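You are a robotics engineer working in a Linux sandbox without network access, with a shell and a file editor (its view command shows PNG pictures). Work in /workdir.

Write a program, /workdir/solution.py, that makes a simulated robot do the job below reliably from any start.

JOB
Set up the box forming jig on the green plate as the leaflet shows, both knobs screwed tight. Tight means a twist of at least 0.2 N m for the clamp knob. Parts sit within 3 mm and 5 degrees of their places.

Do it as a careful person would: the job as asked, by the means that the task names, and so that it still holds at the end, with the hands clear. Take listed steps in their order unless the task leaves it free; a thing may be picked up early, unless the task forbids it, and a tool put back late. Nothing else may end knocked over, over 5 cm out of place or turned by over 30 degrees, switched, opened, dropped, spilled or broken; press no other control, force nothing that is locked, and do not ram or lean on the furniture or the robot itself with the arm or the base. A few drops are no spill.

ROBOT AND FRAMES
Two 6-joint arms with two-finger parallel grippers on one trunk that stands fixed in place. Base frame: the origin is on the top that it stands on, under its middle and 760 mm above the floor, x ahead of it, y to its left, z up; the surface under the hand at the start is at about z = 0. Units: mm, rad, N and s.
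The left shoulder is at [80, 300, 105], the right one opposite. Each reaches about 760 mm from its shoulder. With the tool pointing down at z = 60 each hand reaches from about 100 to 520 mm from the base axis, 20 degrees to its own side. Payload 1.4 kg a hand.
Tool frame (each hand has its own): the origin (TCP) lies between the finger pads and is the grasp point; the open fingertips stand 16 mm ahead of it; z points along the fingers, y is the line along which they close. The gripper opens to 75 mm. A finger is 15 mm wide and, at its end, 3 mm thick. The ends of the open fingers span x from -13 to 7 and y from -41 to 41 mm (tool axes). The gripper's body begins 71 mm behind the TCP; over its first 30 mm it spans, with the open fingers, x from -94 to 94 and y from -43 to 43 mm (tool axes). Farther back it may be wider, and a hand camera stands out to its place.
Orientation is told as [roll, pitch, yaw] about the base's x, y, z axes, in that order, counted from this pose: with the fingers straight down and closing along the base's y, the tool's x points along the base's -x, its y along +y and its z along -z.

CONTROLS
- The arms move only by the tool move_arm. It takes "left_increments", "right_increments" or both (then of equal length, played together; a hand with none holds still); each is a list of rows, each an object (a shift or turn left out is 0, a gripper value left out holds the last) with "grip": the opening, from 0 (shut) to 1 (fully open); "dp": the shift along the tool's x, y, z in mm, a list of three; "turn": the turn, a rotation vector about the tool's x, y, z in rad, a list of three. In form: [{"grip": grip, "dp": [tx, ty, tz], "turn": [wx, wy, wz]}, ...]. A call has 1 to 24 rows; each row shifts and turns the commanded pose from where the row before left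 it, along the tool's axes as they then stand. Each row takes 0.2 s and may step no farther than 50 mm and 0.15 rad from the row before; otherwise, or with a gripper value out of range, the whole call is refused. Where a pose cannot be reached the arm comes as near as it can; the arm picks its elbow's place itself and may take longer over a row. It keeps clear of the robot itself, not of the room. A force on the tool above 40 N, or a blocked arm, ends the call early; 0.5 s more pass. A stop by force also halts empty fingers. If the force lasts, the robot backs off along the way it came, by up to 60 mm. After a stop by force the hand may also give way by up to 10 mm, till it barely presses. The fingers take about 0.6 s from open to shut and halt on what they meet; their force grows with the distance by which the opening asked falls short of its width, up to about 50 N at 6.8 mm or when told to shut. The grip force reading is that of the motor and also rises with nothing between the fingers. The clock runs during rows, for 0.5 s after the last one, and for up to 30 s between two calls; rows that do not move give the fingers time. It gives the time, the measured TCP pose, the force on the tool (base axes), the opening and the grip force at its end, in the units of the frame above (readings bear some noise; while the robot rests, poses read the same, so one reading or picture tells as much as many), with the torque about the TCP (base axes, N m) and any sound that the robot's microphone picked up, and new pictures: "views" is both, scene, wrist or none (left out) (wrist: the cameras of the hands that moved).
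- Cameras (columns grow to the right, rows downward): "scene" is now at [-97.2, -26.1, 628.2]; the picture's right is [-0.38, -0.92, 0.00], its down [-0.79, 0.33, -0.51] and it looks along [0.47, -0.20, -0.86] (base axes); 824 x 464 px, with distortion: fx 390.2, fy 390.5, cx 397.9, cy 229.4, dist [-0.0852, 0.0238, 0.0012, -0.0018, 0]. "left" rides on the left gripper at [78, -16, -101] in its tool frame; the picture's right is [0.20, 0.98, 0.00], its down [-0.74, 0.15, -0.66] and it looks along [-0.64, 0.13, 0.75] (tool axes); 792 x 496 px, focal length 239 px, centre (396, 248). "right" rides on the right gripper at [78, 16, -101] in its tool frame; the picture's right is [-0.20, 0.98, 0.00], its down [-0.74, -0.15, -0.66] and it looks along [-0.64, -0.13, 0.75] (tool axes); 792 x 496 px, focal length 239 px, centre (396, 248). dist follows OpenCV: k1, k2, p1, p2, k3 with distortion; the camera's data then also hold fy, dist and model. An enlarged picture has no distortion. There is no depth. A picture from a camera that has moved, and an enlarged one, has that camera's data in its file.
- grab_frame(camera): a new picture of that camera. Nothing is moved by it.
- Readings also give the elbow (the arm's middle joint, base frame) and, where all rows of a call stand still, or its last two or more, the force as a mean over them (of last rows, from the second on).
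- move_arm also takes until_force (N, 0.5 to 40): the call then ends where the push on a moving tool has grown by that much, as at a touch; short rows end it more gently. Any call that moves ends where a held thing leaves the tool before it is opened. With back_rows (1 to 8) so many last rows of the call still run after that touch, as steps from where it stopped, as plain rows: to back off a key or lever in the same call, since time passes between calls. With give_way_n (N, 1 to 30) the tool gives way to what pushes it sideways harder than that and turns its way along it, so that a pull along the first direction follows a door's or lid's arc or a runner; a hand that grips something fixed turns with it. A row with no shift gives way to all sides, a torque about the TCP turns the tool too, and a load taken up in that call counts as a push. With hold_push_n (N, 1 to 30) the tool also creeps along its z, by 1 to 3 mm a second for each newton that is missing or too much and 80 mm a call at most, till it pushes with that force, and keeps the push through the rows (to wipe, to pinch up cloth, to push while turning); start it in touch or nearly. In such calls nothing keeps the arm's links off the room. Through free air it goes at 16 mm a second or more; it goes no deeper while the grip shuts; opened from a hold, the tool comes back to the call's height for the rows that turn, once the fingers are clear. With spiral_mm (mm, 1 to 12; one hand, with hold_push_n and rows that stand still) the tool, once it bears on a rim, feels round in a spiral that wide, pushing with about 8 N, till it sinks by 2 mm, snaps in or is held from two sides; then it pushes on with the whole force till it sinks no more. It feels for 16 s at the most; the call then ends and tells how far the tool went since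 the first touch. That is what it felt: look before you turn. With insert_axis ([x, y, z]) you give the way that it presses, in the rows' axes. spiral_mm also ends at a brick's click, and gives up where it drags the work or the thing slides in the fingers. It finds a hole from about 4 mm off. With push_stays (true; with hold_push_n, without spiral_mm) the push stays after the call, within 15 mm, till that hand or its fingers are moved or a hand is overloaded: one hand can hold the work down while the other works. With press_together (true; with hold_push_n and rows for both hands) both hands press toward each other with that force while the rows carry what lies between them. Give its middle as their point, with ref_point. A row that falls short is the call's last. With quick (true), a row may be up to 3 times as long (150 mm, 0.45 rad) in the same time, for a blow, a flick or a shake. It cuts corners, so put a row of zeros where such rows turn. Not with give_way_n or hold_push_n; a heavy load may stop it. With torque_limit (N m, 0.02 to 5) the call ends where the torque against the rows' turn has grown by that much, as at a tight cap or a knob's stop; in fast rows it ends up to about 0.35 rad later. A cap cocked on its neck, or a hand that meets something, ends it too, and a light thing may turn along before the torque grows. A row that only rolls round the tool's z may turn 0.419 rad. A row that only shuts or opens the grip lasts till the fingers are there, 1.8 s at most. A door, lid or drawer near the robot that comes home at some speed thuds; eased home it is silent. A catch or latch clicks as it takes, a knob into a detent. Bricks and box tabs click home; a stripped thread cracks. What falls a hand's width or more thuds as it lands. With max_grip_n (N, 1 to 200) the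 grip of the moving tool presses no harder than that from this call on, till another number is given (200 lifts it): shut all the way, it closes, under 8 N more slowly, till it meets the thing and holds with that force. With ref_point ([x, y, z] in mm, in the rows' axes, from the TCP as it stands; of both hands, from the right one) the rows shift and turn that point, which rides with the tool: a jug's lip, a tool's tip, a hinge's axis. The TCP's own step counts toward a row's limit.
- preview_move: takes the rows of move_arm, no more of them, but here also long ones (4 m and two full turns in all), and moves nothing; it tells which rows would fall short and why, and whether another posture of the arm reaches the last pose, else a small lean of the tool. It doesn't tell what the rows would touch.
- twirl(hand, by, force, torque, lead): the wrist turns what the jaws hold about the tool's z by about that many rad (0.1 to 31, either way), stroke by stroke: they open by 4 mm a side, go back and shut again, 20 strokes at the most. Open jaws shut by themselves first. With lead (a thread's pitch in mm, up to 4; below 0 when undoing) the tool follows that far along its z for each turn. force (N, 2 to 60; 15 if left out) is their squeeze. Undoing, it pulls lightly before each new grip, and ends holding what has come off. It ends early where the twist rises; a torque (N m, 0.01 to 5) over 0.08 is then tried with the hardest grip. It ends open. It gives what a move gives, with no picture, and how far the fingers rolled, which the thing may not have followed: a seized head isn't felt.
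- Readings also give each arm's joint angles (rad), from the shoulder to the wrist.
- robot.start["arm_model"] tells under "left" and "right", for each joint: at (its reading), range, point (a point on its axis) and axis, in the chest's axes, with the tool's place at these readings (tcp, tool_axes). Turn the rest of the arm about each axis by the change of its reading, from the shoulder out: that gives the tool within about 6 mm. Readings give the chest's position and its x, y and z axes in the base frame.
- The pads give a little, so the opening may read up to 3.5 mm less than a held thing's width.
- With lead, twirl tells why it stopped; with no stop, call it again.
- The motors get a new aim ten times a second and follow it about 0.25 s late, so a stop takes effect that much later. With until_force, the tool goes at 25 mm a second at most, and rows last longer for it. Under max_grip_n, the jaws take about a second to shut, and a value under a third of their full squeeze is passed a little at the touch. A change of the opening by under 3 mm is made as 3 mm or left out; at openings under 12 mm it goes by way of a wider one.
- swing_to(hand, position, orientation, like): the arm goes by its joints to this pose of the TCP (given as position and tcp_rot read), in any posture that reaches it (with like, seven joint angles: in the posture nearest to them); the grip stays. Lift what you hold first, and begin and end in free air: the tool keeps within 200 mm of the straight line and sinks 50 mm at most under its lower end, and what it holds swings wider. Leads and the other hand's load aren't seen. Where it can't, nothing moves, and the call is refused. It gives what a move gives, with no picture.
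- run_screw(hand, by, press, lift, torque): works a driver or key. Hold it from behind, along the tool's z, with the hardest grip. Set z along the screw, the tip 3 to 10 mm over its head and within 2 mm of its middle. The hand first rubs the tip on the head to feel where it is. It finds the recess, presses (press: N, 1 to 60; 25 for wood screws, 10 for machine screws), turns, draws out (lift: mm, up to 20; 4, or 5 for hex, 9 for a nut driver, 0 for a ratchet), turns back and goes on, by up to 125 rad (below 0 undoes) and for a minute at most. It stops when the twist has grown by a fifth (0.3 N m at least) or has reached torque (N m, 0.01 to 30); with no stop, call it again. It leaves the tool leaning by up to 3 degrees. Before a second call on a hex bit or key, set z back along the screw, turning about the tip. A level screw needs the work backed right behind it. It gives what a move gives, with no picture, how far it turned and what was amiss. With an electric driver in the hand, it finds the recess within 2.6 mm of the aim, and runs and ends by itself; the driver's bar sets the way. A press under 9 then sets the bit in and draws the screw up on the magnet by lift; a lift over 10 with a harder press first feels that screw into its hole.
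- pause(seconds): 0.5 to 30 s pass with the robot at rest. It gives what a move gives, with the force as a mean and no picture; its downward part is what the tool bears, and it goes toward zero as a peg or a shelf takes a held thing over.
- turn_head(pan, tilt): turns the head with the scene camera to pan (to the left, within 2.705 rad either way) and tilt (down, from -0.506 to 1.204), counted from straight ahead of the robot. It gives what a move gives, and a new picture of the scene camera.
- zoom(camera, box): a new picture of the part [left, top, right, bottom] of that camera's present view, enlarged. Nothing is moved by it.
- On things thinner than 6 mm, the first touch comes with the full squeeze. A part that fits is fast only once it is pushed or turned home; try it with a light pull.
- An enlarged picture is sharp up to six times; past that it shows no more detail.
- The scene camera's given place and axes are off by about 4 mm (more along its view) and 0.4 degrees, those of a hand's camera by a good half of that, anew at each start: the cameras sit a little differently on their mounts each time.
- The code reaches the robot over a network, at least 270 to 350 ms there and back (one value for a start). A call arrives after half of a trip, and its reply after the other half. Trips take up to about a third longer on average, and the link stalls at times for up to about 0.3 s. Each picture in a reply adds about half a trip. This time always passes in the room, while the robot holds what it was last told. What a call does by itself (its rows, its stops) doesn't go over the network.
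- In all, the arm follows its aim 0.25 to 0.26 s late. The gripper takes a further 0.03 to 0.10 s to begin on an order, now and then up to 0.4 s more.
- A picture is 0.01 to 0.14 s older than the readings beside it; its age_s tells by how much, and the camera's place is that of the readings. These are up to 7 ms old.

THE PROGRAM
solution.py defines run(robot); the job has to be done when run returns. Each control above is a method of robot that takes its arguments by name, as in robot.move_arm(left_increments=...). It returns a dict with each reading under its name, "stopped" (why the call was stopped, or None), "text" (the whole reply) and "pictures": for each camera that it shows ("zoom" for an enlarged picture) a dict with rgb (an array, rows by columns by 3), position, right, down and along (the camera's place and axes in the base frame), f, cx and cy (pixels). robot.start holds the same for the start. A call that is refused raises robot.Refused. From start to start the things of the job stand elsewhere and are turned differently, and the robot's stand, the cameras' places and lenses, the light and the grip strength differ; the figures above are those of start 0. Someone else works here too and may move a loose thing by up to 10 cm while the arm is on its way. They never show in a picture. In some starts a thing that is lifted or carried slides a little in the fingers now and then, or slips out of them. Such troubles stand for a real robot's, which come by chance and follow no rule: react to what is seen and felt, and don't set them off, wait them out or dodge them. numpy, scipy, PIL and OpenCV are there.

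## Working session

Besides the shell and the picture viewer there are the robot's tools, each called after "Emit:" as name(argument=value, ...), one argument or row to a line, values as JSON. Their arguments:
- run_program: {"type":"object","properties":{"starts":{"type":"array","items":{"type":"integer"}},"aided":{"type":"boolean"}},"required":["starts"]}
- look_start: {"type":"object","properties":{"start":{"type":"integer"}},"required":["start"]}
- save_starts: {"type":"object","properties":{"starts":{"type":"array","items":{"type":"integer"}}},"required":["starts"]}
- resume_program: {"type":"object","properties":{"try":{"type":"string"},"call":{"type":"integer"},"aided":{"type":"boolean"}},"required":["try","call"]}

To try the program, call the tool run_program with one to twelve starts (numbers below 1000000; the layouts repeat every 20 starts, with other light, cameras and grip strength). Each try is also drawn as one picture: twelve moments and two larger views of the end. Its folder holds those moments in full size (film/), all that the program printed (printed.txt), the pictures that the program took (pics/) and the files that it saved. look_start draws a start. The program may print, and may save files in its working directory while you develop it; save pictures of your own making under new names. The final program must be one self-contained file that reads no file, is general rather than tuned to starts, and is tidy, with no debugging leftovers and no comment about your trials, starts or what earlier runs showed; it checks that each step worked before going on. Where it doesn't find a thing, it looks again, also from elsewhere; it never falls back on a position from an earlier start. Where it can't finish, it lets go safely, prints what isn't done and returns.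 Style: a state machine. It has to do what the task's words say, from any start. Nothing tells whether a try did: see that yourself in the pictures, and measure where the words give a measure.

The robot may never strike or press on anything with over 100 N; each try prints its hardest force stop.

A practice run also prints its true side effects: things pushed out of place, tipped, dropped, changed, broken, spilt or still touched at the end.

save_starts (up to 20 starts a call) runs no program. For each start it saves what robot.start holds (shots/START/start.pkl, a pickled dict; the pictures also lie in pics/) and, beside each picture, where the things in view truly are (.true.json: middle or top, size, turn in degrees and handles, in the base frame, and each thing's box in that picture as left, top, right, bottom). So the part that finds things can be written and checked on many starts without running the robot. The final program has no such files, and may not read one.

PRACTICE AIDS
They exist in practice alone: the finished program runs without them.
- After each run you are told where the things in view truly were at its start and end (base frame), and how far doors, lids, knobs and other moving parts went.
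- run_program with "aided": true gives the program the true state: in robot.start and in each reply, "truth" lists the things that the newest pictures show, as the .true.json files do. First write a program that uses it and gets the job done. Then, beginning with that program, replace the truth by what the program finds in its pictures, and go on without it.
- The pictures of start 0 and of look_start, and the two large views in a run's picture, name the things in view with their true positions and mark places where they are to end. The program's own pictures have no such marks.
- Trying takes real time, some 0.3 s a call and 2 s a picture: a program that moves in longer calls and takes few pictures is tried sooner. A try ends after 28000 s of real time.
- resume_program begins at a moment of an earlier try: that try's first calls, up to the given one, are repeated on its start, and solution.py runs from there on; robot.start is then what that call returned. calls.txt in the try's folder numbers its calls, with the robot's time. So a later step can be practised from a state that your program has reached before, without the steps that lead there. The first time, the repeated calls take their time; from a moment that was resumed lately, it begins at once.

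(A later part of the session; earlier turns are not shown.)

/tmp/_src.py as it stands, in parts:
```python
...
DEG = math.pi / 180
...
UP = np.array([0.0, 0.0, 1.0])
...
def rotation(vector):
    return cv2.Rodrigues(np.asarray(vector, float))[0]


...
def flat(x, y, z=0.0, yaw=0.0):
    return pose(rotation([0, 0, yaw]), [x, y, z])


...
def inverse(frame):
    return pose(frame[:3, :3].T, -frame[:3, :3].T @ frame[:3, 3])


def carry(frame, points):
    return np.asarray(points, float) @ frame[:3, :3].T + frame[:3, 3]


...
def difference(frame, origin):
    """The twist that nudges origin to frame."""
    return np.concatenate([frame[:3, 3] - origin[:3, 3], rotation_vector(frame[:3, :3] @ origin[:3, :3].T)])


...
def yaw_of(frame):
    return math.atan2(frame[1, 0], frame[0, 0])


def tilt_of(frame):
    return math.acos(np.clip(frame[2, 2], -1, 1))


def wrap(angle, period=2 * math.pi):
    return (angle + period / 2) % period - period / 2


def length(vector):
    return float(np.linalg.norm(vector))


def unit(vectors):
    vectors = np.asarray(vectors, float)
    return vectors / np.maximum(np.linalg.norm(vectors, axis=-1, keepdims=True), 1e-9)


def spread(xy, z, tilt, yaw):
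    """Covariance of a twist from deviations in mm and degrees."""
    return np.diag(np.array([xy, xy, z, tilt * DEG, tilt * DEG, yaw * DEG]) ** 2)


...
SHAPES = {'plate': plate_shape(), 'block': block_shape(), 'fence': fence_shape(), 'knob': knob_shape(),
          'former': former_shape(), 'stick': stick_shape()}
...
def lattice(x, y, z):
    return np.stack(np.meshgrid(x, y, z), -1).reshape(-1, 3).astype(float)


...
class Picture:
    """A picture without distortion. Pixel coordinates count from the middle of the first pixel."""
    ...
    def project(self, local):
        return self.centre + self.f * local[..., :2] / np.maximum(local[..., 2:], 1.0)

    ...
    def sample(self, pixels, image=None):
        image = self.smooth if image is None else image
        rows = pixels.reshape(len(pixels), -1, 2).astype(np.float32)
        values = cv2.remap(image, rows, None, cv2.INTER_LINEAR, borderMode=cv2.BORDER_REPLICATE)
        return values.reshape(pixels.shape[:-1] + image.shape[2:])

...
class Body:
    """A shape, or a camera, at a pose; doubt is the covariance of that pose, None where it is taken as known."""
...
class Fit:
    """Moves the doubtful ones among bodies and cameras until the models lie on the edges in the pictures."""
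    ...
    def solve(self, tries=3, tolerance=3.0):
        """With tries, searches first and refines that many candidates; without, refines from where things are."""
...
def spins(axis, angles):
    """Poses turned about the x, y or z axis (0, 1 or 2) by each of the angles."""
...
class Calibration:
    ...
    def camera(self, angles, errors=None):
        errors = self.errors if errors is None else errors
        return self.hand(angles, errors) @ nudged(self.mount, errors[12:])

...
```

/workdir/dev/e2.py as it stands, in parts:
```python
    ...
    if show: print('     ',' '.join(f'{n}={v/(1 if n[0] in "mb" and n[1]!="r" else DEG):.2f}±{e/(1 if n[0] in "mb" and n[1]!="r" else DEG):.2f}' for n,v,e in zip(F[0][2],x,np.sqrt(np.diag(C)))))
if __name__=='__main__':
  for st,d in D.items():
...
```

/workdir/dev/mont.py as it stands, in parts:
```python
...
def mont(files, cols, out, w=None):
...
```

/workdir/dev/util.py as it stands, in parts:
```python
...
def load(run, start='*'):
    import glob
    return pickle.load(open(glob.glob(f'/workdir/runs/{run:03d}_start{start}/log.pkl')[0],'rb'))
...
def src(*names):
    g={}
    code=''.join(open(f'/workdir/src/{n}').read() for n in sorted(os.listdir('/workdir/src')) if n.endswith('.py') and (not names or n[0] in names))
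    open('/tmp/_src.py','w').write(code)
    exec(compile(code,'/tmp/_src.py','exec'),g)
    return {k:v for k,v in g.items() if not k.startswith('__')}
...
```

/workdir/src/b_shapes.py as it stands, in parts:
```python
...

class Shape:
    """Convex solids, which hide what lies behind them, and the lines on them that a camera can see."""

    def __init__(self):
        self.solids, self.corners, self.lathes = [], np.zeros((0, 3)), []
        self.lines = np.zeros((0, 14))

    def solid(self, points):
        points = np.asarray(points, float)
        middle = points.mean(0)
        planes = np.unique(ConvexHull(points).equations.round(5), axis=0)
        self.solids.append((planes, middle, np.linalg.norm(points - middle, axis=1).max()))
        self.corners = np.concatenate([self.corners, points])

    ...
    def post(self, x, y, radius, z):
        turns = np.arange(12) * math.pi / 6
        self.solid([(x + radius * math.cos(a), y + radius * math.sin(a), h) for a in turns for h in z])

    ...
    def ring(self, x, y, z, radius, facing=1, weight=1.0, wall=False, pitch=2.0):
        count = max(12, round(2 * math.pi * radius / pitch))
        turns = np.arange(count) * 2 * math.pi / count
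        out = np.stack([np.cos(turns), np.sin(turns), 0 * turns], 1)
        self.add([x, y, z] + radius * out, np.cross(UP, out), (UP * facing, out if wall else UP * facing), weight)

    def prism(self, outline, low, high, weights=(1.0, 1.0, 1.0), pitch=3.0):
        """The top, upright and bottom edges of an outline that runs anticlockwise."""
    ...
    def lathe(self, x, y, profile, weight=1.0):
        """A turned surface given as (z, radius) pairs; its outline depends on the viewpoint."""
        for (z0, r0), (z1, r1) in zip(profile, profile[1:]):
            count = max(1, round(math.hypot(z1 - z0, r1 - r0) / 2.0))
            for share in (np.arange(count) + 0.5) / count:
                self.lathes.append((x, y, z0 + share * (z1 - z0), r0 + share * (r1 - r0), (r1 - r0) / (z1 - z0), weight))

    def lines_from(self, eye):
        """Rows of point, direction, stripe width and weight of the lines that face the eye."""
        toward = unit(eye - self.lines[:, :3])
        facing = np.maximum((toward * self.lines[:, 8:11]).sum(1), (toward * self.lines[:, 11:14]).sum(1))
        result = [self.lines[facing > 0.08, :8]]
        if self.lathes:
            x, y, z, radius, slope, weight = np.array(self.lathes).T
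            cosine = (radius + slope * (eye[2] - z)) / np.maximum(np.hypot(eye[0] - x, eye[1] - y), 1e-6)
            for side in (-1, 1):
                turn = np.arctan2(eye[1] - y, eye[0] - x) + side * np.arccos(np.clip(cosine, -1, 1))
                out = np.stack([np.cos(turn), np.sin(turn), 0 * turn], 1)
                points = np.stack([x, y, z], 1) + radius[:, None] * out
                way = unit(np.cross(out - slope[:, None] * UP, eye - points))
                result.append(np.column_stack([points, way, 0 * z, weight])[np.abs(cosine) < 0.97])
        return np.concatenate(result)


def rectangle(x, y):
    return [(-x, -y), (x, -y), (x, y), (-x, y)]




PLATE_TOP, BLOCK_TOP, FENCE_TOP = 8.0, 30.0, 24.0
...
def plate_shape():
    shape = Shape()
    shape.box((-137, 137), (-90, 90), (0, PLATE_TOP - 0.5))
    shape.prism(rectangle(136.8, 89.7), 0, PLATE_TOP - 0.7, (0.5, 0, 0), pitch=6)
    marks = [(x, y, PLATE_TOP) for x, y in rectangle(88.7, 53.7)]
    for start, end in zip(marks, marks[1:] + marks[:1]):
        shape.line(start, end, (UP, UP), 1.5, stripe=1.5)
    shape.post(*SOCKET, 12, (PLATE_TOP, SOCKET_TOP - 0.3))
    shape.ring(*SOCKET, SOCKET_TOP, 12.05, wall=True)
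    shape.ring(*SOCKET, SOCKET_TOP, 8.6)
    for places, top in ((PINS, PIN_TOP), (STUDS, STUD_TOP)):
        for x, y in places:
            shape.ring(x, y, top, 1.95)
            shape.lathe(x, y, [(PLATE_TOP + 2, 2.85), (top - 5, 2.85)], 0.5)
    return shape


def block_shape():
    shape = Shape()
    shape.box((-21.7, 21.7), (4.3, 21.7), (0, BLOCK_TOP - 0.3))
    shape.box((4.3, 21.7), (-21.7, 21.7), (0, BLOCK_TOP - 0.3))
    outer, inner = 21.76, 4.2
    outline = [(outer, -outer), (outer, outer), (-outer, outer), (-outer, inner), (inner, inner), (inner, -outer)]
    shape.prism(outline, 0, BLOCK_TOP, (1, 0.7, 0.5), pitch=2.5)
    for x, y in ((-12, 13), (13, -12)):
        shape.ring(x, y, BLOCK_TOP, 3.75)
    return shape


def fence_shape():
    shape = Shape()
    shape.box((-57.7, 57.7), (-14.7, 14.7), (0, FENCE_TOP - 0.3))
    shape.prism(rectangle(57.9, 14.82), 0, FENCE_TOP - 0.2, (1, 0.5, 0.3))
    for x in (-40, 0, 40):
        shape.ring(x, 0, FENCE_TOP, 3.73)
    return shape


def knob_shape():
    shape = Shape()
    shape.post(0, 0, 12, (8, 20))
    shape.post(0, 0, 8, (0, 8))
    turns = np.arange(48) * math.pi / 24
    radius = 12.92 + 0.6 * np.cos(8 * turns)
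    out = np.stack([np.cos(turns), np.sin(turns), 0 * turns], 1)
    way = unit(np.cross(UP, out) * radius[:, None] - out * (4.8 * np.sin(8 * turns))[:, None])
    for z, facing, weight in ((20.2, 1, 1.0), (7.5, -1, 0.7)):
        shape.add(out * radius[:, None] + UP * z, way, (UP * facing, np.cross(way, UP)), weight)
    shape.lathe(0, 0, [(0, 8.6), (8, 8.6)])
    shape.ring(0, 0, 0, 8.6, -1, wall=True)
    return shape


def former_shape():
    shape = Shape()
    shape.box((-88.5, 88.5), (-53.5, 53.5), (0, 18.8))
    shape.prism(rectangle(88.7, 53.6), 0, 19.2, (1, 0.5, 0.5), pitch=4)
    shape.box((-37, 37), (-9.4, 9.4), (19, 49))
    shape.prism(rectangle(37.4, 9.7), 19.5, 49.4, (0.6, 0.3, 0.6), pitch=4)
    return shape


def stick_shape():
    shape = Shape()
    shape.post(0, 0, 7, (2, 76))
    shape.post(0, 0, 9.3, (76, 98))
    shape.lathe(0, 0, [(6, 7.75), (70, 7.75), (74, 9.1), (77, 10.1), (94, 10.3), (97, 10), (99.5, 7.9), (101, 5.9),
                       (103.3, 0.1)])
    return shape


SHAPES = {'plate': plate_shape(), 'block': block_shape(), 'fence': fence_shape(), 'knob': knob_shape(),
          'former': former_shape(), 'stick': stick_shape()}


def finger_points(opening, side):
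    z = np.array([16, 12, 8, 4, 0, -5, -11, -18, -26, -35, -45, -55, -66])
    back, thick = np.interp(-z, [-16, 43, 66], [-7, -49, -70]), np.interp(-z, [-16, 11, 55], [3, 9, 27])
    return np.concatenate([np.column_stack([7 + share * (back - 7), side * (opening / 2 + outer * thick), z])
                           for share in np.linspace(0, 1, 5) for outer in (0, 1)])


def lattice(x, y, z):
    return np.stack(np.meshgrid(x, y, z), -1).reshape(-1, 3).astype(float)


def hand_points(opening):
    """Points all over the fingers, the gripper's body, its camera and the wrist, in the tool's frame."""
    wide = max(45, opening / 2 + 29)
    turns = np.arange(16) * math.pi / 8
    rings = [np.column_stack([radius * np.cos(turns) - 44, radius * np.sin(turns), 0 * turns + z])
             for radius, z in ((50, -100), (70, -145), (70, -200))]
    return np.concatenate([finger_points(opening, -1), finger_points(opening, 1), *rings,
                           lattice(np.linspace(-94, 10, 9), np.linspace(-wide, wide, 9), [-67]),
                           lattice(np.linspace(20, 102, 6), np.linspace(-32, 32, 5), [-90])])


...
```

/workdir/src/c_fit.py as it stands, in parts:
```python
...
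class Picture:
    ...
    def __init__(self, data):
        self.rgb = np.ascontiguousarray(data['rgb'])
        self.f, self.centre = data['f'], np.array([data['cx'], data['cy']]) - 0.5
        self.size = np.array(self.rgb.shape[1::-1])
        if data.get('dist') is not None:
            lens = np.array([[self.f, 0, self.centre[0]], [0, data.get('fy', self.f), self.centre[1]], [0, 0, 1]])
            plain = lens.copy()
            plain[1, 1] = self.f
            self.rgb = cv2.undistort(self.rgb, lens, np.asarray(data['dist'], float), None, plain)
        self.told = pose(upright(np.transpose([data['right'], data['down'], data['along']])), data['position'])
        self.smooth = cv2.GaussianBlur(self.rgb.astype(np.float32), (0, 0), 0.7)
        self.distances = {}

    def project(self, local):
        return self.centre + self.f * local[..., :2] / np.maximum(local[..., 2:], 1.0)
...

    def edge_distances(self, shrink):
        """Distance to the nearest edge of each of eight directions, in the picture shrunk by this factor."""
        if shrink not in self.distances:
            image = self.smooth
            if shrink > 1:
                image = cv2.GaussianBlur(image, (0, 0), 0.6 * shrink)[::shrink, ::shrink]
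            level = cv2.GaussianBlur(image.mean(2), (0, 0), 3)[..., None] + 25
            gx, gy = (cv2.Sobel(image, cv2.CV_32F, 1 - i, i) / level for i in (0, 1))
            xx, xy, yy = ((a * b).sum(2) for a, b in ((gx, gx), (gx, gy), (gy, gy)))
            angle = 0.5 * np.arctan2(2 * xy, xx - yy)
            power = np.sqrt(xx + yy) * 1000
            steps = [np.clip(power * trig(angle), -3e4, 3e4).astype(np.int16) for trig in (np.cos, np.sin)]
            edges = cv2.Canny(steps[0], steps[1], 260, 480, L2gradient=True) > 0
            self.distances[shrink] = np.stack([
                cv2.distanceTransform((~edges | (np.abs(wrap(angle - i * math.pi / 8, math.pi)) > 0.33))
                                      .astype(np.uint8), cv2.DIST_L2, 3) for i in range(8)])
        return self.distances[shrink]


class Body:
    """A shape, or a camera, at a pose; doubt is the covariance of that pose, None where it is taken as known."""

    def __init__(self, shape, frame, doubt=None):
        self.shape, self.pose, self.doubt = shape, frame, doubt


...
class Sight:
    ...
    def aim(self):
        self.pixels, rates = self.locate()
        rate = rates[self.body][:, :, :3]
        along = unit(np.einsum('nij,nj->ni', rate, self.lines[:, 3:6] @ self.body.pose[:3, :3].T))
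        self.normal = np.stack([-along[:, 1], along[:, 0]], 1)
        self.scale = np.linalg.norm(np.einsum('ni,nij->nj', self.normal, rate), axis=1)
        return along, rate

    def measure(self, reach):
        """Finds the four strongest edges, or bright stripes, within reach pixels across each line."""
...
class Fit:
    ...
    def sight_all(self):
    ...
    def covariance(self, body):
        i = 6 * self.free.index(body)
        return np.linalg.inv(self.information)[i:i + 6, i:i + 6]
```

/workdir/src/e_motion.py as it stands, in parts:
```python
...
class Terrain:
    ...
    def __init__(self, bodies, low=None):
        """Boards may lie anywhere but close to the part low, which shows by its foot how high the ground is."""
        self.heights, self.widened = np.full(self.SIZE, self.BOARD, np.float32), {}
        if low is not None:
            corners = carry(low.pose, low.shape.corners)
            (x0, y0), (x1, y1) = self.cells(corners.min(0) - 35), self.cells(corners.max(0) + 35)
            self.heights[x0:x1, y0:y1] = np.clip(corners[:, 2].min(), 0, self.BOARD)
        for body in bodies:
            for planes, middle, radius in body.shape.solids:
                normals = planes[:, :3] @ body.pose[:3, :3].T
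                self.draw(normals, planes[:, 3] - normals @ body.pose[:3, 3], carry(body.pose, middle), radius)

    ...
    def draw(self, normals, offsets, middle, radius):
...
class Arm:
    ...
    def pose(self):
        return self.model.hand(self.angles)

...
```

View /workdir/out/a.png

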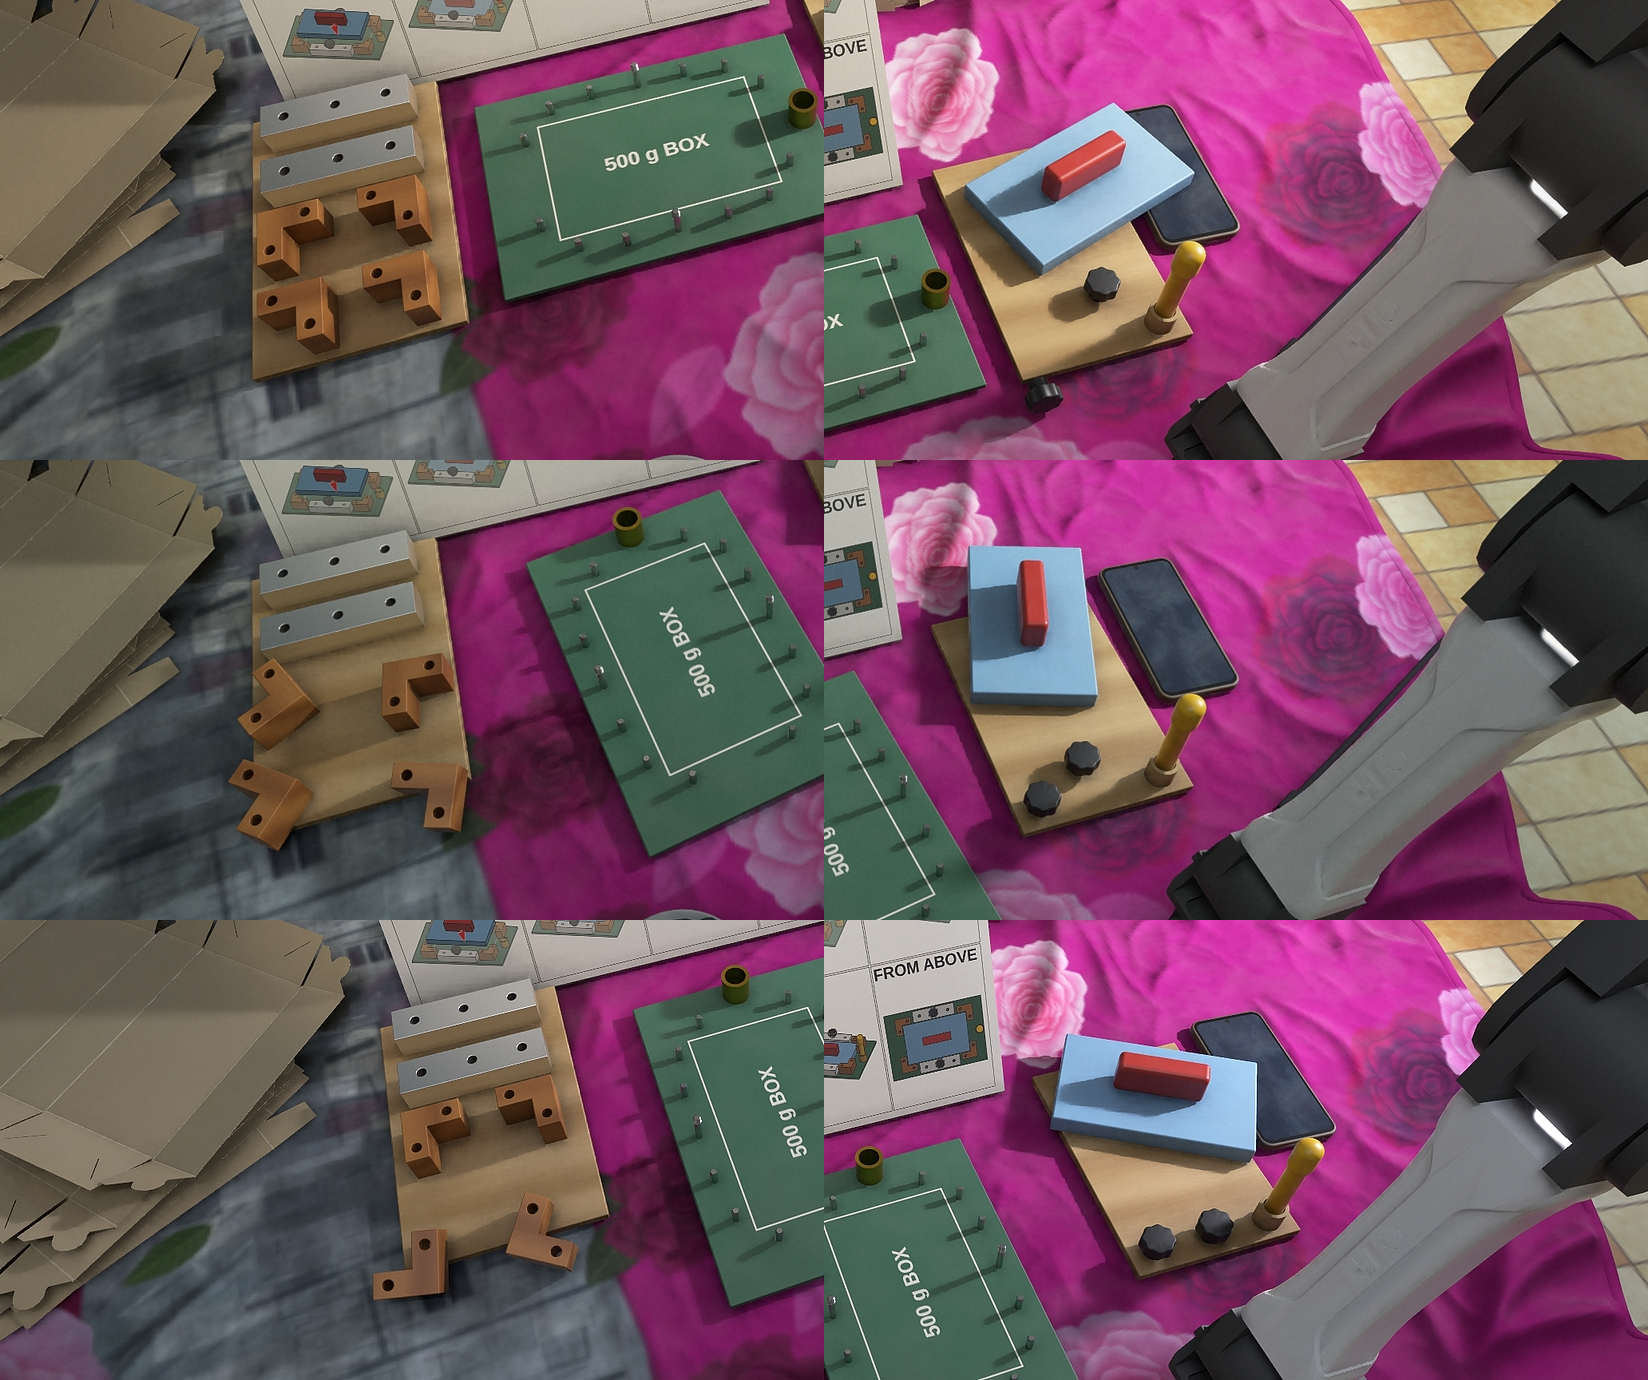

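```bash
cd /workdir/dev; cat > col.py <<'EOF'
from geo import *
import json,glob
np.set_printoptions(linewidth=200,suppress=True,precision=2)
KIND={'jig plate':'plate','corner block':'block','side fence':'fence','former block':'former','clamp knob':'knob','creasing stick':'stick'}
sets=[]
for s in range(20):
    d=pickle.load(open(f'../shots/{s}/start.pkl','rb')); tr=json.load(open(f'../shots/{s}/pics/000_scene.true.json'))['things']
    sets.append((s,d['pictures']['scene'],tr))
for run,st in((5,23),(5,28),(6,37),(6,24),(6,30),(6,33),(6,20)):
    L=load(run,st); r=[r for n,k,r in L if n=='turn_head'][0]; sets.append((st,r['pictures']['scene'],r['truth']))
S={}
for s,d,tr in sets:
    pic=Picture(d); tr=[t for t in tr if t['name'] in KIND and t['tilt']<5]
    bs=[Body(SHAPES[KIND[t['name']]],flat(*t['centre'][:2],0 if 'plate' in t['name'] else 8,t['yaw']*DEG)) for t in tr]
    cam=Body(None,pic.told,spread(5,8,.4,.4)); Fit([(pic,cam)],bs).solve(2)
    def col(b,pts):
        c=pic.sample(pic.project(carry(inverse(cam.pose),carry(b.pose,pts)))[None])[0]+4
        c=np.median(c,0); return np.array([np.log(c[0]/c[1]),np.log(c[2]/c[1]),np.log(c.mean())])
    ref=None
    for t,b in zip(tr,bs):
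        k=KIND[t['name']]
        if k!='block' and k!='fence' and k!='plate' and s<20 and s not in(0,1,4,7,8,9): continue
        P={'plate':{'plate':lattice([-60,0,60],[-35,35],[8])},'block':{'block':[(13,13,30),(0,13,30),(13,0,30)],'board':[(-14,-14,0)]},'fence':{'fence':[(-20,0,24),(20,0,24),(50,0,24)]},'knob':{'knob':[(0,0,20),(4,4,20),(-4,4,20),(0,-5,20)]},'former':{'former':lattice([-65,65],[-30,0,30],[20]),'handle':[(0,0,50),(20,0,50),(-20,0,50)]},'stick':{'stick':[(0,0,40),(0,0,60),(0,0,90)]}}[k]
        for n,p in P.items():
            c=col(b,np.array(p,float))
            if n=='plate': ref=c; S.setdefault('abs plate',[]).append(c)
            else: S.setdefault(n,[]).append(c-ref); S.setdefault('abs '+n,[]).append(c)
for k,v in sorted(S.items()):
    v=np.array(v); print(f'{k:12s}',len(v),'med',np.median(v,0),'5%',np.percentile(v,5,0),'95%',np.percentile(v,95,0))
EOF
python col.py
```

```text
abs block    95 med [ 0.4  -0.52  4.56] 5% [ 0.34 -0.6   4.31] 95% [ 0.46 -0.46  4.81]
abs board    95 med [ 0.21 -0.35  4.37] 5% [ 0.   -0.42  3.84] 95% [ 0.3  -0.01  4.7 ]
abs fence    54 med [-0.   -0.04  4.99] 5% [-0.05 -0.09  4.82] 95% [ 0.04 -0.01  5.19]
abs former   13 med [-0.23  0.15  5.26] 5% [-0.26  0.07  5.17] 95% [-0.14  0.17  5.44]
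abs handle   13 med [ 0.94 -0.07  4.77] 5% [ 0.85 -0.12  4.66] 95% [1.   0.01 4.95]
abs knob     25 med [-0.    0.02  4.25] 5% [-0.04 -0.03  3.97] 95% [0.06 0.06 4.54]
abs plate    27 med [-0.35 -0.2   4.55] 5% [-0.4  -0.26  4.4 ] 95% [-0.31 -0.14  4.76]
abs stick    12 med [ 0.39 -1.02  4.19] 5% [ 0.31 -1.27  4.04] 95% [ 0.48 -0.62  4.4 ]
block        95 med [ 0.75 -0.32  0.02] 5% [ 0.72 -0.36 -0.18] 95% [ 0.8  -0.28  0.11]
board        95 med [ 0.56 -0.14 -0.22] 5% [ 0.32 -0.22 -0.58] 95% [0.68 0.23 0.07]
fence        54 med [0.35 0.16 0.43] 5% [0.32 0.12 0.29] 95% [0.38 0.2  0.59]
former       13 med [0.13 0.34 0.74] 5% [0.12 0.27 0.72] 95% [0.2  0.37 0.77]
handle       13 med [1.28 0.13 0.26] 5% [1.22 0.11 0.2 ] 95% [1.38 0.18 0.3 ]
knob         25 med [ 0.36  0.21 -0.22] 5% [ 0.33  0.2  -0.44] 95% [ 0.38  0.24 -0.14]
stick        12 med [ 0.74 -0.83 -0.33] 5% [ 0.68 -1.06 -0.48] 95% [ 0.84 -0.39 -0.24]
```

```bash
cd /workdir; python - <<'EOF'
p='/workdir/src/b_shapes.py'; s=open(p).read()
s=s.replace('''        self.lines = np.zeros((0, 14))

''','''        self.lines, self.spots = np.zeros((0, 14)), np.zeros((0, 7))

''',1)
s=s.replace('''    def lines_from(self, eye):''','''    def paint(self, colour, points, normals):
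        points = np.asarray(points, float)
        columns = [points, np.broadcast_to(normals, points.shape), np.full((len(points), 1), list(COLOURS).index(colour))]
        self.spots = np.concatenate([self.spots, np.concatenate(columns, 1)])

    def paint_round(self, colour, radius, heights):
        points = np.concatenate([circle(radius, z, 10) for z in heights])
        self.paint(colour, points, unit(points * [1, 1, 0]))

    def lines_from(self, eye):''')
s=s.replace('''class Shape:
    """Convex solids, which hide what lies behind them, and the lines on them that a camera can see."""
''','''# Ranges of log(red / green), log(blue / green) and log(brightness).
COLOURS = {'green': ((-0.6, -0.22), (-0.4, -0.08), (3.3, 5.4)), 'orange': ((0.35, 0.85), (-1.0, -0.38), (3.2, 5.4)),
           'bright': ((-0.08, 0.12), (-0.18, 0.07), (4.7, 5.7)), 'dark': ((-0.12, 0.18), (-0.15, 0.15), (0, 4.5)),
           'blue': ((-0.45, -0.1), (0.05, 0.4), (4.4, 5.7)), 'red': ((0.7, 1.8), (-0.35, 0.08), (3.5, 5.4)),
           'yellow': ((0.15, 0.6), (-3, -0.75), (3.3, 5.5)), 'hole': ((-3, 3), (-3, 3), (0, 4.0))}


def lattice(x, y, z):
    return np.stack(np.meshgrid(x, y, z), -1).reshape(-1, 3).astype(float)


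def circle(radius, z, count):
    turns = np.arange(count) * 2 * math.pi / count
    return np.column_stack([radius * np.cos(turns), radius * np.sin(turns), np.full(count, z)])


class Shape:
    """Convex solids, which hide what lies behind them, and the lines and spots of colour that a camera can see."""
''')
s=s.replace('''def lattice(x, y, z):
    return np.stack(np.meshgrid(x, y, z), -1).reshape(-1, 3).astype(float)


def hand_points''','def hand_points')
s=s.replace('''        turns = np.arange(12) * math.pi / 6
        self.solid([(x + radius * math.cos(a), y + radius * math.sin(a), h) for a in turns for h in z])''','''        self.solid(np.concatenate([circle(radius, height, 12) + [x, y, 0] for height in z]))''')
s=s.replace('''        count = max(12, round(2 * math.pi * radius / pitch))
        turns = np.arange(count) * 2 * math.pi / count
        out = np.stack([np.cos(turns), np.sin(turns), 0 * turns], 1)
''','''        out = circle(1, 0, max(12, round(2 * math.pi * radius / pitch)))
''')
s=s.replace('''    turns = np.arange(16) * math.pi / 8
    rings = [np.column_stack([radius * np.cos(turns) - 44, radius * np.sin(turns), 0 * turns + z])
             for radius, z in ((50, -100), (70, -145), (70, -200))]
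''','''    rings = [circle(radius, z, 16) - [44, 0, 0] for radius, z in ((50, -100), (70, -145), (70, -200))]
''')
s=s.replace('''            shape.lathe(x, y, [(PLATE_TOP + 2, 2.85), (top - 5, 2.85)], 0.5)
''','''            shape.lathe(x, y, [(PLATE_TOP + 2, 2.85), (top - 5, 2.85)], 0.5)
            shape.post(x, y, 2.6, (PLATE_TOP, top - 0.5))
    shape.paint('green', lattice([-130, -115, 115, 130], [-82, -55, -28, 28, 55, 82], [PLATE_TOP]), UP)
    shape.paint('green', lattice([-60, 0, 60], [-30, 30], [PLATE_TOP]), UP)
''')
s=s.replace('''        shape.ring(x, y, BLOCK_TOP, 3.75)
''','''        shape.ring(x, y, BLOCK_TOP, 3.75)
        shape.ring(x, y, 0, 3.75, -1)
    for swap in ([0, 1, 2], [1, 0, 2]):
        for z, facing in ((0, -1), (BLOCK_TOP, 1)):
            shape.paint('orange', lattice([-19, -4, 6, 18], [7, 19], [z])[:, swap], UP * facing)
            shape.paint('hole', np.array([[-12, 13, z]] * 2)[:, swap], UP * facing)
        for points, normal in ((lattice([-18, 0, 18], [22], [5, 25]), [0, 1, 0]),
                               (lattice([-18, -4], [4], [5, 25]), [0, -1, 0]), (lattice([-22], [13], [5, 25]), [-1, 0, 0])):
            shape.paint('orange', points[:, swap], np.array(normal)[swap])
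''')
s=s.replace('''        shape.ring(x, 0, FENCE_TOP, 3.73)
''','''        shape.ring(x, 0, FENCE_TOP, 3.73)
        shape.paint('hole', [(x, 0, FENCE_TOP)] * 3, UP)
    shape.paint('bright', lattice([-53, -30, -10, 10, 30, 53], [-10, 10], [FENCE_TOP]), UP)
    for side in (-1, 1):
        shape.paint('bright', lattice([-50, 0, 50], [15 * side], [12]), [0, side, 0])
''')
s=s.replace('''    shape.ring(0, 0, 0, 8.6, -1, wall=True)
''','''    shape.ring(0, 0, 0, 8.6, -1, wall=True)
    shape.paint('dark', np.concatenate([circle(10.5, 20.2, 10), circle(5, 20.2, 4)]), UP)
    shape.paint('dark', np.concatenate([circle(11, 7.5, 8), circle(6, 0, 6)]), -UP)
    shape.paint_round('dark', 12.5, [14])
    shape.paint_round('dark', 8.6, [2])
''')
s=s.replace('''(0.6, 0.3, 0.6), pitch=4)
''','''(0.6, 0.3, 0.6), pitch=4)
    shape.paint('blue', lattice([-82, -60, 60, 82], [-47, -16, 16, 47], [19]), UP)
    shape.paint('red', lattice(np.linspace(-32, 32, 5), [-4, 4], [50]), UP)
''')
s=s.replace('''                       (103.3, 0.1)])
    return shape
''','''                       (103.3, 0.1)])
    shape.paint_round('yellow', 5.5, [26, 38, 50, 62])
    shape.paint_round('yellow', 8, [80, 97])
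    return shape


def leaflet_shape():
    """A sheet that leans back, away from its lower edge."""
    sheet = Shape()
    sheet.prism(rectangle(150, 212), -1, 0, (1, 0, 0), pitch=8)
    sheet.paint('bright', lattice([-135, -10, 100], np.linspace(-195, 195, 7), [0]), UP)
    shape, leaning = Shape(), pose(rotation([0, -56 * DEG, 0])) @ flat(150, 0)
    shape.join(sheet, leaning)
    shape.solid(np.concatenate([carry(leaning, lattice([-150, 150], [-212, 212], [-0.5])), lattice([190], [-212, 212], [0])]))
    return shape
''')
s=s.replace("""'stick': stick_shape()}""","""'stick': stick_shape(), 'leaflet': leaflet_shape()}""")
s=s.replace('''    def lines_from(self, eye):''','''    def join(self, other, frame, weight=1.0):
        """Adds another shape at this pose, which must be upright if that shape has turned surfaces."""
        for _, _, _, points in other.solids:
            self.solid(carry(frame, points))
        lines, spots = other.lines.copy(), other.spots.copy()
        for table, vectors in ((lines, (3, 8, 11)), (spots, (3,))):
            table[:, :3] = carry(frame, table[:, :3])
            for i in vectors:
                table[:, i:i + 3] = table[:, i:i + 3] @ frame[:3, :3].T
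        lines[:, 7] *= weight
        self.lines, self.spots = np.concatenate([self.lines, lines]), np.concatenate([self.spots, spots])
        self.lathes += [(*carry(frame, row[:3]), row[3], row[4], row[5] * weight) for row in other.lathes]

    def lines_from(self, eye):''')
s=s.replace("np.linalg.norm(points - middle, axis=1).max()))","np.linalg.norm(points - middle, axis=1).max(), points))")
open(p,'w').write(s)
p='/workdir/src/c_fit.py'; s=open(p).read()
s=s.replace("for planes, middle, radius in body.shape.solids:","for planes, middle, radius, _ in body.shape.solids:")
s=s.replace('''        self.distances = {}

''','''        self.distances, self.hues = {}, None

''',1)
s=s.replace('''    def edge_distances(self, shrink):''','''    def colours(self):
        """For each of COLOURS, how well each pixel of the picture at half its size matches it."""
        if self.hues is None:
            red, green, blue = np.log(self.smooth[::2, ::2] + 4).transpose(2, 0, 1)
            values = (red - green, blue - green, np.log(self.smooth[::2, ::2].mean(2) + 4))
            self.hues = np.array([np.prod([np.clip(1 + np.minimum(value - low, high - value) / soft, 0, 1)
                                           for value, (low, high), soft in zip(values, ranges, (0.1, 0.1, 0.3))], 0)
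                                  for ranges in COLOURS.values()])
        return self.hues

    def edge_distances(self, shrink):''')
s=s.replace('''class Body:''','''def mosaic(overview, closeups):
    """One large picture from a camera's whole view and enlarged parts of it."""
    whole = Picture(overview)
    scale = closeups[0]['f'] / whole.f
    size = tuple(int(pixels * scale) for pixels in whole.size)
    centre, canvas = whole.centre * scale, np.zeros(size[::-1] + (3,), np.uint8)
    for part in [whole] + [Picture(closeup) for closeup in closeups]:
        ratio = closeups[0]['f'] / part.f
        mapping = np.column_stack([np.eye(2) * ratio, centre - part.centre * ratio])
        cv2.warpAffine(part.rgb, mapping, size, canvas, cv2.INTER_LINEAR, cv2.BORDER_TRANSPARENT)
    return Picture({**closeups[0], 'rgb': canvas, 'cx': centre[0] + 0.5, 'cy': centre[1] + 0.5})


class Body:''')
open(p,'w').write(s)
p='/workdir/src/e_motion.py'; s=open(p).read()
s=s.replace("for planes, middle, radius in body.shape.solids:","for planes, middle, radius, _ in body.shape.solids:")
s='# ---------------------------------------------------------------- motion\n\n'+s
open(p,'w').write(s)
EOF
cat > src/f_find.py <<'EOF'
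# ---------------------------------------------------------------- finding things

def resting(kind, turn, height):
    return pose(rotation(np.array(turn) * DEG), [0, 0, height])


# The ways in which each thing can lie on level ground; the first is the right way up.
RESTS = {'plate': [np.eye(4)], 'leaflet': [np.eye(4)], 'former': [np.eye(4)],
         'block': [np.eye(4), resting('block', [0, 90, 0], 22)],
         'fence': [np.eye(4), resting('fence', [90, 0, 0], 15)],
         'knob': [np.eye(4), resting('knob', [0, 90, 0], 13), resting('knob', [180, 0, 0], 20.5)],
         'stick': [np.eye(4), resting('stick', [0, 88, 0], 7.6)]}
BENCH = np.array([[60, -680], [560, 480]])


class Finder:
    """Looks for things anywhere in a picture: by colour first, then by outline, then by an exact fit."""

    def __init__(self, picture, camera):
        self.picture, self.camera = picture, camera
        self.colours, self.known = picture.colours().copy(), []
        self.random = np.random.default_rng(1)

    def explain(self, body):
        """Leaves this body out of the search; it also hides what lies behind it."""
        self.known.append(body)
        for _, _, _, points in body.shape.solids:
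            local = carry(inverse(self.camera.pose) @ body.pose, points)
            if local[:, 2].min() > 20:
                outline = cv2.convexHull(np.round(self.picture.project(local) / 2).astype(np.int32))
                for layer in self.colours:
                    cv2.fillConvexPoly(layer, outline, 0)

    def cells(self, local):
        cells = (self.picture.project(local) / 2 + 0.5).astype(int)
        return np.clip(cells[..., 1], 0, self.colours.shape[1] - 1), np.clip(cells[..., 0], 0, self.colours.shape[2] - 1)

    def tint(self, shape, frames):
        """How well the spots of colour that face the camera match the picture, for each pose."""
        local = inverse(self.camera.pose) @ frames
        turn = np.swapaxes(local[:, :3, :3], 1, 2)
        points = shape.spots[:, :3] @ turn + local[:, None, :3, 3]
        facing = np.clip(-((shape.spots[:, 3:6] @ turn) * unit(points)).sum(2), 0, 0.5)
        match = self.colours[(shape.spots[:, 6].astype(int),) + self.cells(points)]
        return (match * facing).sum(1) / (facing.sum(1) + 1e-6)

    def outline(self, shape, frames, blur):
        """How well the lines that face the camera lie on edges, for each pose."""
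        if not len(shape.lines):
            return np.ones(len(frames))
        lines = shape.lines[::len(shape.lines) // 110 + 1]
        local = inverse(self.camera.pose) @ frames
        turn = np.swapaxes(local[:, :3, :3], 1, 2)
        points = lines[:, :3] @ turn + local[:, None, :3, 3]
        facing = np.minimum(*(((lines[:, i:i + 3] @ turn) * points).sum(2) for i in (8, 11))) < 0
        way = self.picture.project(points + lines[:, 3:6] @ turn) - self.picture.project(points)
        bins = np.round(np.arctan2(way[..., 0], -way[..., 1]) / (math.pi / 8)).astype(int) % 8
        apart = self.picture.edge_distances(2)[(bins,) + self.cells(points)] * 2 * points[..., 2] / self.picture.f
        weight = facing * lines[:, 7]
        return (weight / (1 + (apart / blur) ** 2)).sum(1) / weight.sum(1)

    def guesses(self, shape, rest, ground, count=20000):
        """Random poses that put a spot of the shape on a pixel of its colour."""
        colour = np.bincount(shape.spots[:, 6].astype(int)).argmax()
        spots = carry(rest, shape.spots[shape.spots[:, 6] == colour, :3]) + UP * ground
        rows, columns = np.nonzero(self.colours[colour] > 0.5)
        rays = self.picture.rays(np.column_stack([columns, rows]) * 2) @ self.camera.pose[:3, :3].T
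        eye = self.camera.pose[:3, 3]
        places = eye[:2] + rays[:, :2] * (spots[:, 2].mean() - eye[2]) / np.minimum(rays[:, 2:], -1e-3)
        rays = rays[np.all((places > BENCH[0]) & (places < BENCH[1]), 1)]
        if not len(rays):
            return np.zeros((0, 4, 4))
        rays, spots = (table[self.random.integers(len(table), size=count)] for table in (rays, spots))
        frames = spins(2, self.random.uniform(-math.pi, math.pi, count))
        frames[:, :3, 3] = eye + rays * (spots[:, 2:] - eye[2]) / rays[:, 2:] + UP * ground \
            - np.einsum('nij,nj->ni', frames[:, :3, :3], spots)
        return frames @ rest

    def candidates(self, shape, rest, ground, keep):
        frames = self.guesses(shape, rest, ground)
        frames = frames[np.argsort(-self.tint(shape, frames))[:5000]]
        size, middle = np.ptp(shape.corners, axis=0).max() / 2, np.append(shape.corners.mean(0), 1)

        def merit(poses, blur):
            return self.tint(shape, poses) * self.outline(shape, poses, blur)

        def leaders(poses, merits, count):
            chosen = []
            while len(chosen) < count and merits.max(initial=0) > 0.05:
                chosen.append(merits.argmax())
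                near = np.linalg.norm((poses - poses[chosen[-1]]) @ middle, axis=1) < 0.4 * size
                merits = np.where(near & (poses[:, :3, 0] @ poses[chosen[-1], :3, 0] > 0.8)
                                  & (poses[:, :3, 2] @ poses[chosen[-1], :3, 2] > 0.8), 0, merits)
            return poses[chosen]

        step = 2 + size / 10
        best = leaders(frames, merit(frames, step), 40)
        if not len(best):
            return best
        for _ in range(7):
            jitter = self.random.standard_normal((len(best), 30, 3)) * [step, step, min(step / size, 0.3)]
            jitter[:, 0] = 0
            moves, centres = spins(2, jitter[..., 2]), (best @ middle)[:, None, :3]
            moves[..., :3, 3] = centres + jitter * [1, 1, 0] - (moves[..., :3, :3] @ centres[..., None])[..., 0]
            frames, step = moves @ best[:, None], max(0.7 * step, 1.0)
            merits = merit(frames.reshape(-1, 4, 4), step + 1).reshape(len(best), -1)
            best = frames[np.arange(len(best)), merits.argmax(1)]
        return leaders(best, merits.max(1), keep)

    def find(self, kind, count, shape=None):
        """Up to count things of this kind, the surest first, each with its quality."""
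        shape, fixed = shape or SHAPES[kind], kind in ('plate', 'leaflet')
        found = []
        for rest in RESTS[kind]:
            for frame in self.candidates(shape, rest, 0 if fixed else 6, 2 * count + 2):
                body = Body(shape, frame, spread(3, 0.1, 0.02, 2) if fixed else spread(3, 4, 4, 5))
                fit = Fit([(self.picture, self.camera)], [body], self.known).solve(2)
                support, seen = fit.support(body)
                body.doubt = fit.covariance(body)
                body.quality = support * seen / (seen + 8) * self.tint(shape, body.pose[None])[0]
                found.append(body)
        self.all = found
        chosen = []
        for body in sorted(found, key=lambda body: -body.quality):
            if len(chosen) < count and body.quality > 0.2 and self.tint(shape, body.pose[None])[0] > 0.3:
                chosen.append(body)
                self.explain(body)
        return chosen
EOF
cat > dev/f1.py <<'EOF'
from util import *
import time
globals().update(src())
np.set_printoptions(linewidth=200,suppress=True,precision=2)
KIND={'jig plate':'plate','corner block':'block','side fence':'fence','former block':'former','clamp knob':'knob','creasing stick':'stick','jig leaflet':'leaflet'}
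PER={'plate':360,'block':360,'fence':180,'former':180,'knob':1e-3,'stick':1e-3,'leaflet':90}
def one(run,st,show=False):
    L=load(run,st); r=[r for n,k,r in L if n=='turn_head'][0]; z=[r['pictures']['zoom'] for n,k,r in L if n=='zoom'][:3]
    tr=r['truth']
    t0=time.time(); pic=mosaic(r['pictures']['scene'],z); cam=Body(None,pic.told)
    F=Finder(pic,cam); out=[]
    for kind,n in(('plate',1),('leaflet',1),('former',1),('stick',1),('block',4),('fence',2),('knob',2)):
        t=time.time(); bs=F.find(kind,n)
        if kind=='plate':
            cam.doubt=spread(4,6,.4,.4); bs[0].doubt=spread(10,0.05,0.01,2); f=Fit([(pic,cam)],bs).solve(0); cam.doubt=None
        line=f'{st} {kind} {time.time()-t:.1f}s '
        for b in bs:
            c=carry(b.pose,(b.shape.corners.min(0)+b.shape.corners.max(0))/2); T=[t for t in tr if KIND.get(t['name'])==kind]
            if T:
                t=min(T,key=lambda t:length(c-t['centre'])); e=c-t['centre']
                line+=f"| q{b.quality:.2f} {e.round(0)} y{wrap(yaw_of(b.pose)/DEG-t['yaw'],PER[kind]):.0f} t{tilt_of(b.pose)/DEG:.0f}/{t['tilt']} "
            else: line+=f'| q{b.quality:.2f} {c.round()} {yaw_of(b.pose)/DEG:.0f}'
        rest=[b.quality for b in F.all if all(length(b.pose[:3,3]-c.pose[:3,3])>3 or length(difference(b.pose,c.pose)[3:])>0.15 and kind in('block','plate') for c in bs)]
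        print(line,'next',np.round(max(rest,default=0),2)); out+=bs
    if show:
        f=Fit([(pic,cam)],out); f.sight_all()
        for s in f.sights: s.measure(6)
        cv2.imwrite('/workdir/out/a.png',draw(f)[0])
if __name__=='__main__':
    for run,st in((5,23),(5,28),(6,24),(6,30),(6,33),(6,20),(6,37)): one(run,st,True)
EOF
cd dev; time python f1.py
```

```text
23 plate 1.2s | q0.74 [ 1. -3. -0.] y-0 t0/0  next 0.69
23 leaflet 0.4s | q0.51 [527.  11. 124.] -1 next 0.29
23 former 0.5s | q0.74 [ 1. -5. -3.] y-0 t0/0  next 0.11
23 stick 0.5s | q0.66 [ 4. -7. -5.] y0 t2/0  next 0.63
23 block 1.3s | q0.76 [ 3. -3. -3.] y-0 t0/0 | q0.73 [ 1. -3. -1.] y-0 t1/0 | q0.73 [ 1. -3. -1.] y0 t1/0 | q0.44 [ 1. -3. -1.] y0 t14/15  next 0.35
23 fence 0.8s | q0.52 [ 2. -3. -2.] y0 t1/0 | q0.46 [-165. -676.    0.] y25 t93/0  next 0.46
23 knob 1.1s | q0.46 [-181.  642.    2.] y-0 t82/0 | q0.38 [-108. -130.    4.] y-0 t94/0  next 0.36
28 plate 1.3s | q0.64 [-1.  3.  0.] y0 t0/0  next 0.57
28 leaflet 0.3s | q0.54 [ 526. -125.  124.] 0 next 0.39
28 former 0.5s | q0.66 [-0.  1. -3.] y0 t1/1  next 0.12
28 stick 0.4s | q0.30 [-192.  988.  -57.] y0 t98/0  next 0.22
28 block 1.1s | q0.78 [ 1.  3. -4.] y0 t1/0 | q0.77 [-1.  3. -1.] y1 t1/0 | q0.75 [-1.  3. -1.] y-1 t1/0  next 0.77
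28 fence 0.8s | q0.69 [-1.  3. -1.] y0 t2/0 | q0.53 [-0.  3. -2.] y0 t2/0  next 0.62
28 knob 1.1s | q0.37 [-90.  42.  -1.] y-0 t90/0 | q0.31 [-168.  749.   -7.] y-0 t93/0  next 0.31
24 plate 1.4s | q0.73 [3. 1. 0.] y-0 t0/0  next 0.66
24 leaflet 0.4s | q0.51 [530.  18. 124.] 0 next 0.25
24 former 0.4s | q0.64 [ 4.  1. -3.] y0 t0/0  next 0.15
24 stick 0.5s | q0.61 [ 7. -3. -6.] y-0 t2/0  next 0.55
24 block 1.2s | q0.76 [2. 1. 1.] y-0 t2/0 | q0.73 [ 2.  2. -1.] y-0 t2/0 | q0.73 [ 3.  2. -2.] y-0 t0/0 | q0.52 [0. 0. 3.] y0 t12/12  next 0.73
24 fence 0.9s | q0.64 [ 4.  2. -2.] y1 t2/0 | q0.55 [-158. -694.    2.] y26 t86/0  next 0.54
24 knob 1.1s | q0.36 [-171.  600.    3.] y-0 t86/0 | q0.34 [-161.  608.    2.] y0 t92/0  next 0.33
30 plate 1.1s | q0.75 [-1.  1. -0.] y-1 t0/0  next 0.69
30 leaflet 0.3s | q0.52 [527. -76. 124.] -0 next 0.27
30 former 0.5s | q0.68 [ 0. -1. -5.] y0 t0/0  next 0.13
30 stick 0.5s | q0.66 [ 0. -2. -4.] y0 t0/0  next 0.62
30 block 1.1s | q0.78 [ 2.  2. -4.] y-0 t0/0 | q0.76 [ 1.  2. -3.] y-0 t0/0 | q0.74 [ 1.  2. -2.] y-0 t0/0 | q0.45 [-5.  1.  5.] y0 t13/22  next 0.77
30 fence 0.9s | q0.69 [ 0.  1. -1.] y1 t3/0 | q0.49 [ -2. -17.   2.] y1 t91/0  next 0.63
30 knob 1.4s | q0.45 [-136.   39.   -1.] y-0 t96/0 | q0.35 [-158.   65.   -4.] y0 t3/0  next 0.39
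33 plate 1.3s | q0.54 [-0.  1. -0.] y1 t0/0  next 0.48
33 leaflet 0.4s | q0.52 [526. -73. 124.] 0 next 0.33
33 former 0.5s | q0.75 [ 3.  0. -5.] y1 t1/0  next 0.12
33 stick 0.7s | q0.54 [ 29. -38. -53.] y0 t95/0  next 0.53
33 block 1.7s | q0.78 [ 1.  2. -4.] y0 t0/0 | q0.75 [-1.  2. -2.] y-0 t1/0  next 0.41
33 fence 1.0s | q0.70 [-1.  2. -1.] y1 t2/0 | q0.53 [-1.  2. -1.] y1 t2/0  next 0.62
33 knob 1.5s | q0.36 [-19. 576.   1.] y0 t83/0 | q0.35 [-167.  709.   -3.] y0 t94/0  next 0.29
20 plate 1.6s | q0.53 [ 5.  1. -0.] y-0 t0/0  next 0.5
20 leaflet 0.4s | q0.49 [532.  27. 124.] -0 next 0.32
20 former 0.5s | q0.69 [ 5.  1. -4.] y0 t0/0  next 0.13
20 stick 0.6s | q0.62 [ 8. -2. -6.] y0 t1/0  next 0.58
20 block 1.7s | q0.75 [ 5.  1. -0.] y0 t1/0 | q0.75 [ 5.  2. -0.] y0 t2/0 | q0.75 [ 6.  2. -3.] y-0 t0/0 | q0.73 [ 6.  2. -2.] y0 t1/0  next 0.38
20 fence 1.0s | q0.68 [ 7.  2. -2.] y1 t2/0 | q0.51 [ 7.  2. -2.] y1 t2/0  next 0.57
20 knob 1.3s | q0.45 [-159.  600.   -2.] y-0 t95/0 | q0.37 [-157.  610.   -1.] y0 t93/0  next 0.44
37 plate 1.3s | q0.73 [2. 3. 0.] y-0 t0/0  next 0.66
37 leaflet 0.4s | q0.53 [530.  28. 124.] -0 next 0.31
37 former 0.5s | q0.74 [ 1.  2. -3.] y-0 t0/0  next 0.13
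37 stick 0.5s | q0.65 [ 3.  1. -5.] y0 t1/0  next 0.4
37 block 1.2s | q0.77 [ 4.  4. -1.] y-0 t1/0 | q0.76 [ 5.  4. -3.] y-0 t0/0 | q0.76 [ 3.  4. -0.] y-0 t1/0 | q0.76 [ 4.  4. -2.] y-0 t1/0  next 0.4
37 fence 0.9s | q0.68 [ 5.  4. -2.] y0 t2/0 | q0.50 [-218. -688.    2.] y21 t87/0  next 0.46
37 knob 1.3s | q0.51 [-129.  597.    5.] y-0 t87/90 | q0.37 [-124.  590.    4.] y-0 t94/90  next 0.36
real	0m45.738s
user	1m7.839s
sys	0m1.013s
```

```bash
cd /workdir/dev; cat > f2.py <<'EOF'
from f1 import *
L=load(6,33); r=[r for n,k,r in L if n=='turn_head'][0]; z=[r['pictures']['zoom'] for n,k,r in L if n=='zoom'][:3]
pic=mosaic(r['pictures']['scene'],z); C=pic.colours(); n=list(COLOURS)
sl=np.s_[100:500,130:900]
im=lambda *k: (np.stack([C[n.index(c)] for c in k],-1)*255).astype(np.uint8)[sl]
e=(pic.edge_distances(2).min(0)>0).astype(np.uint8)*255
mont([pic.rgb[::2,::2,::-1][sl],im('blue','green','orange'),im('dark','bright','yellow'),np.stack([e]*3,-1)[sl]],2,'/workdir/out/a.png')
EOF
python f2.py
```

```text
(no output)
```

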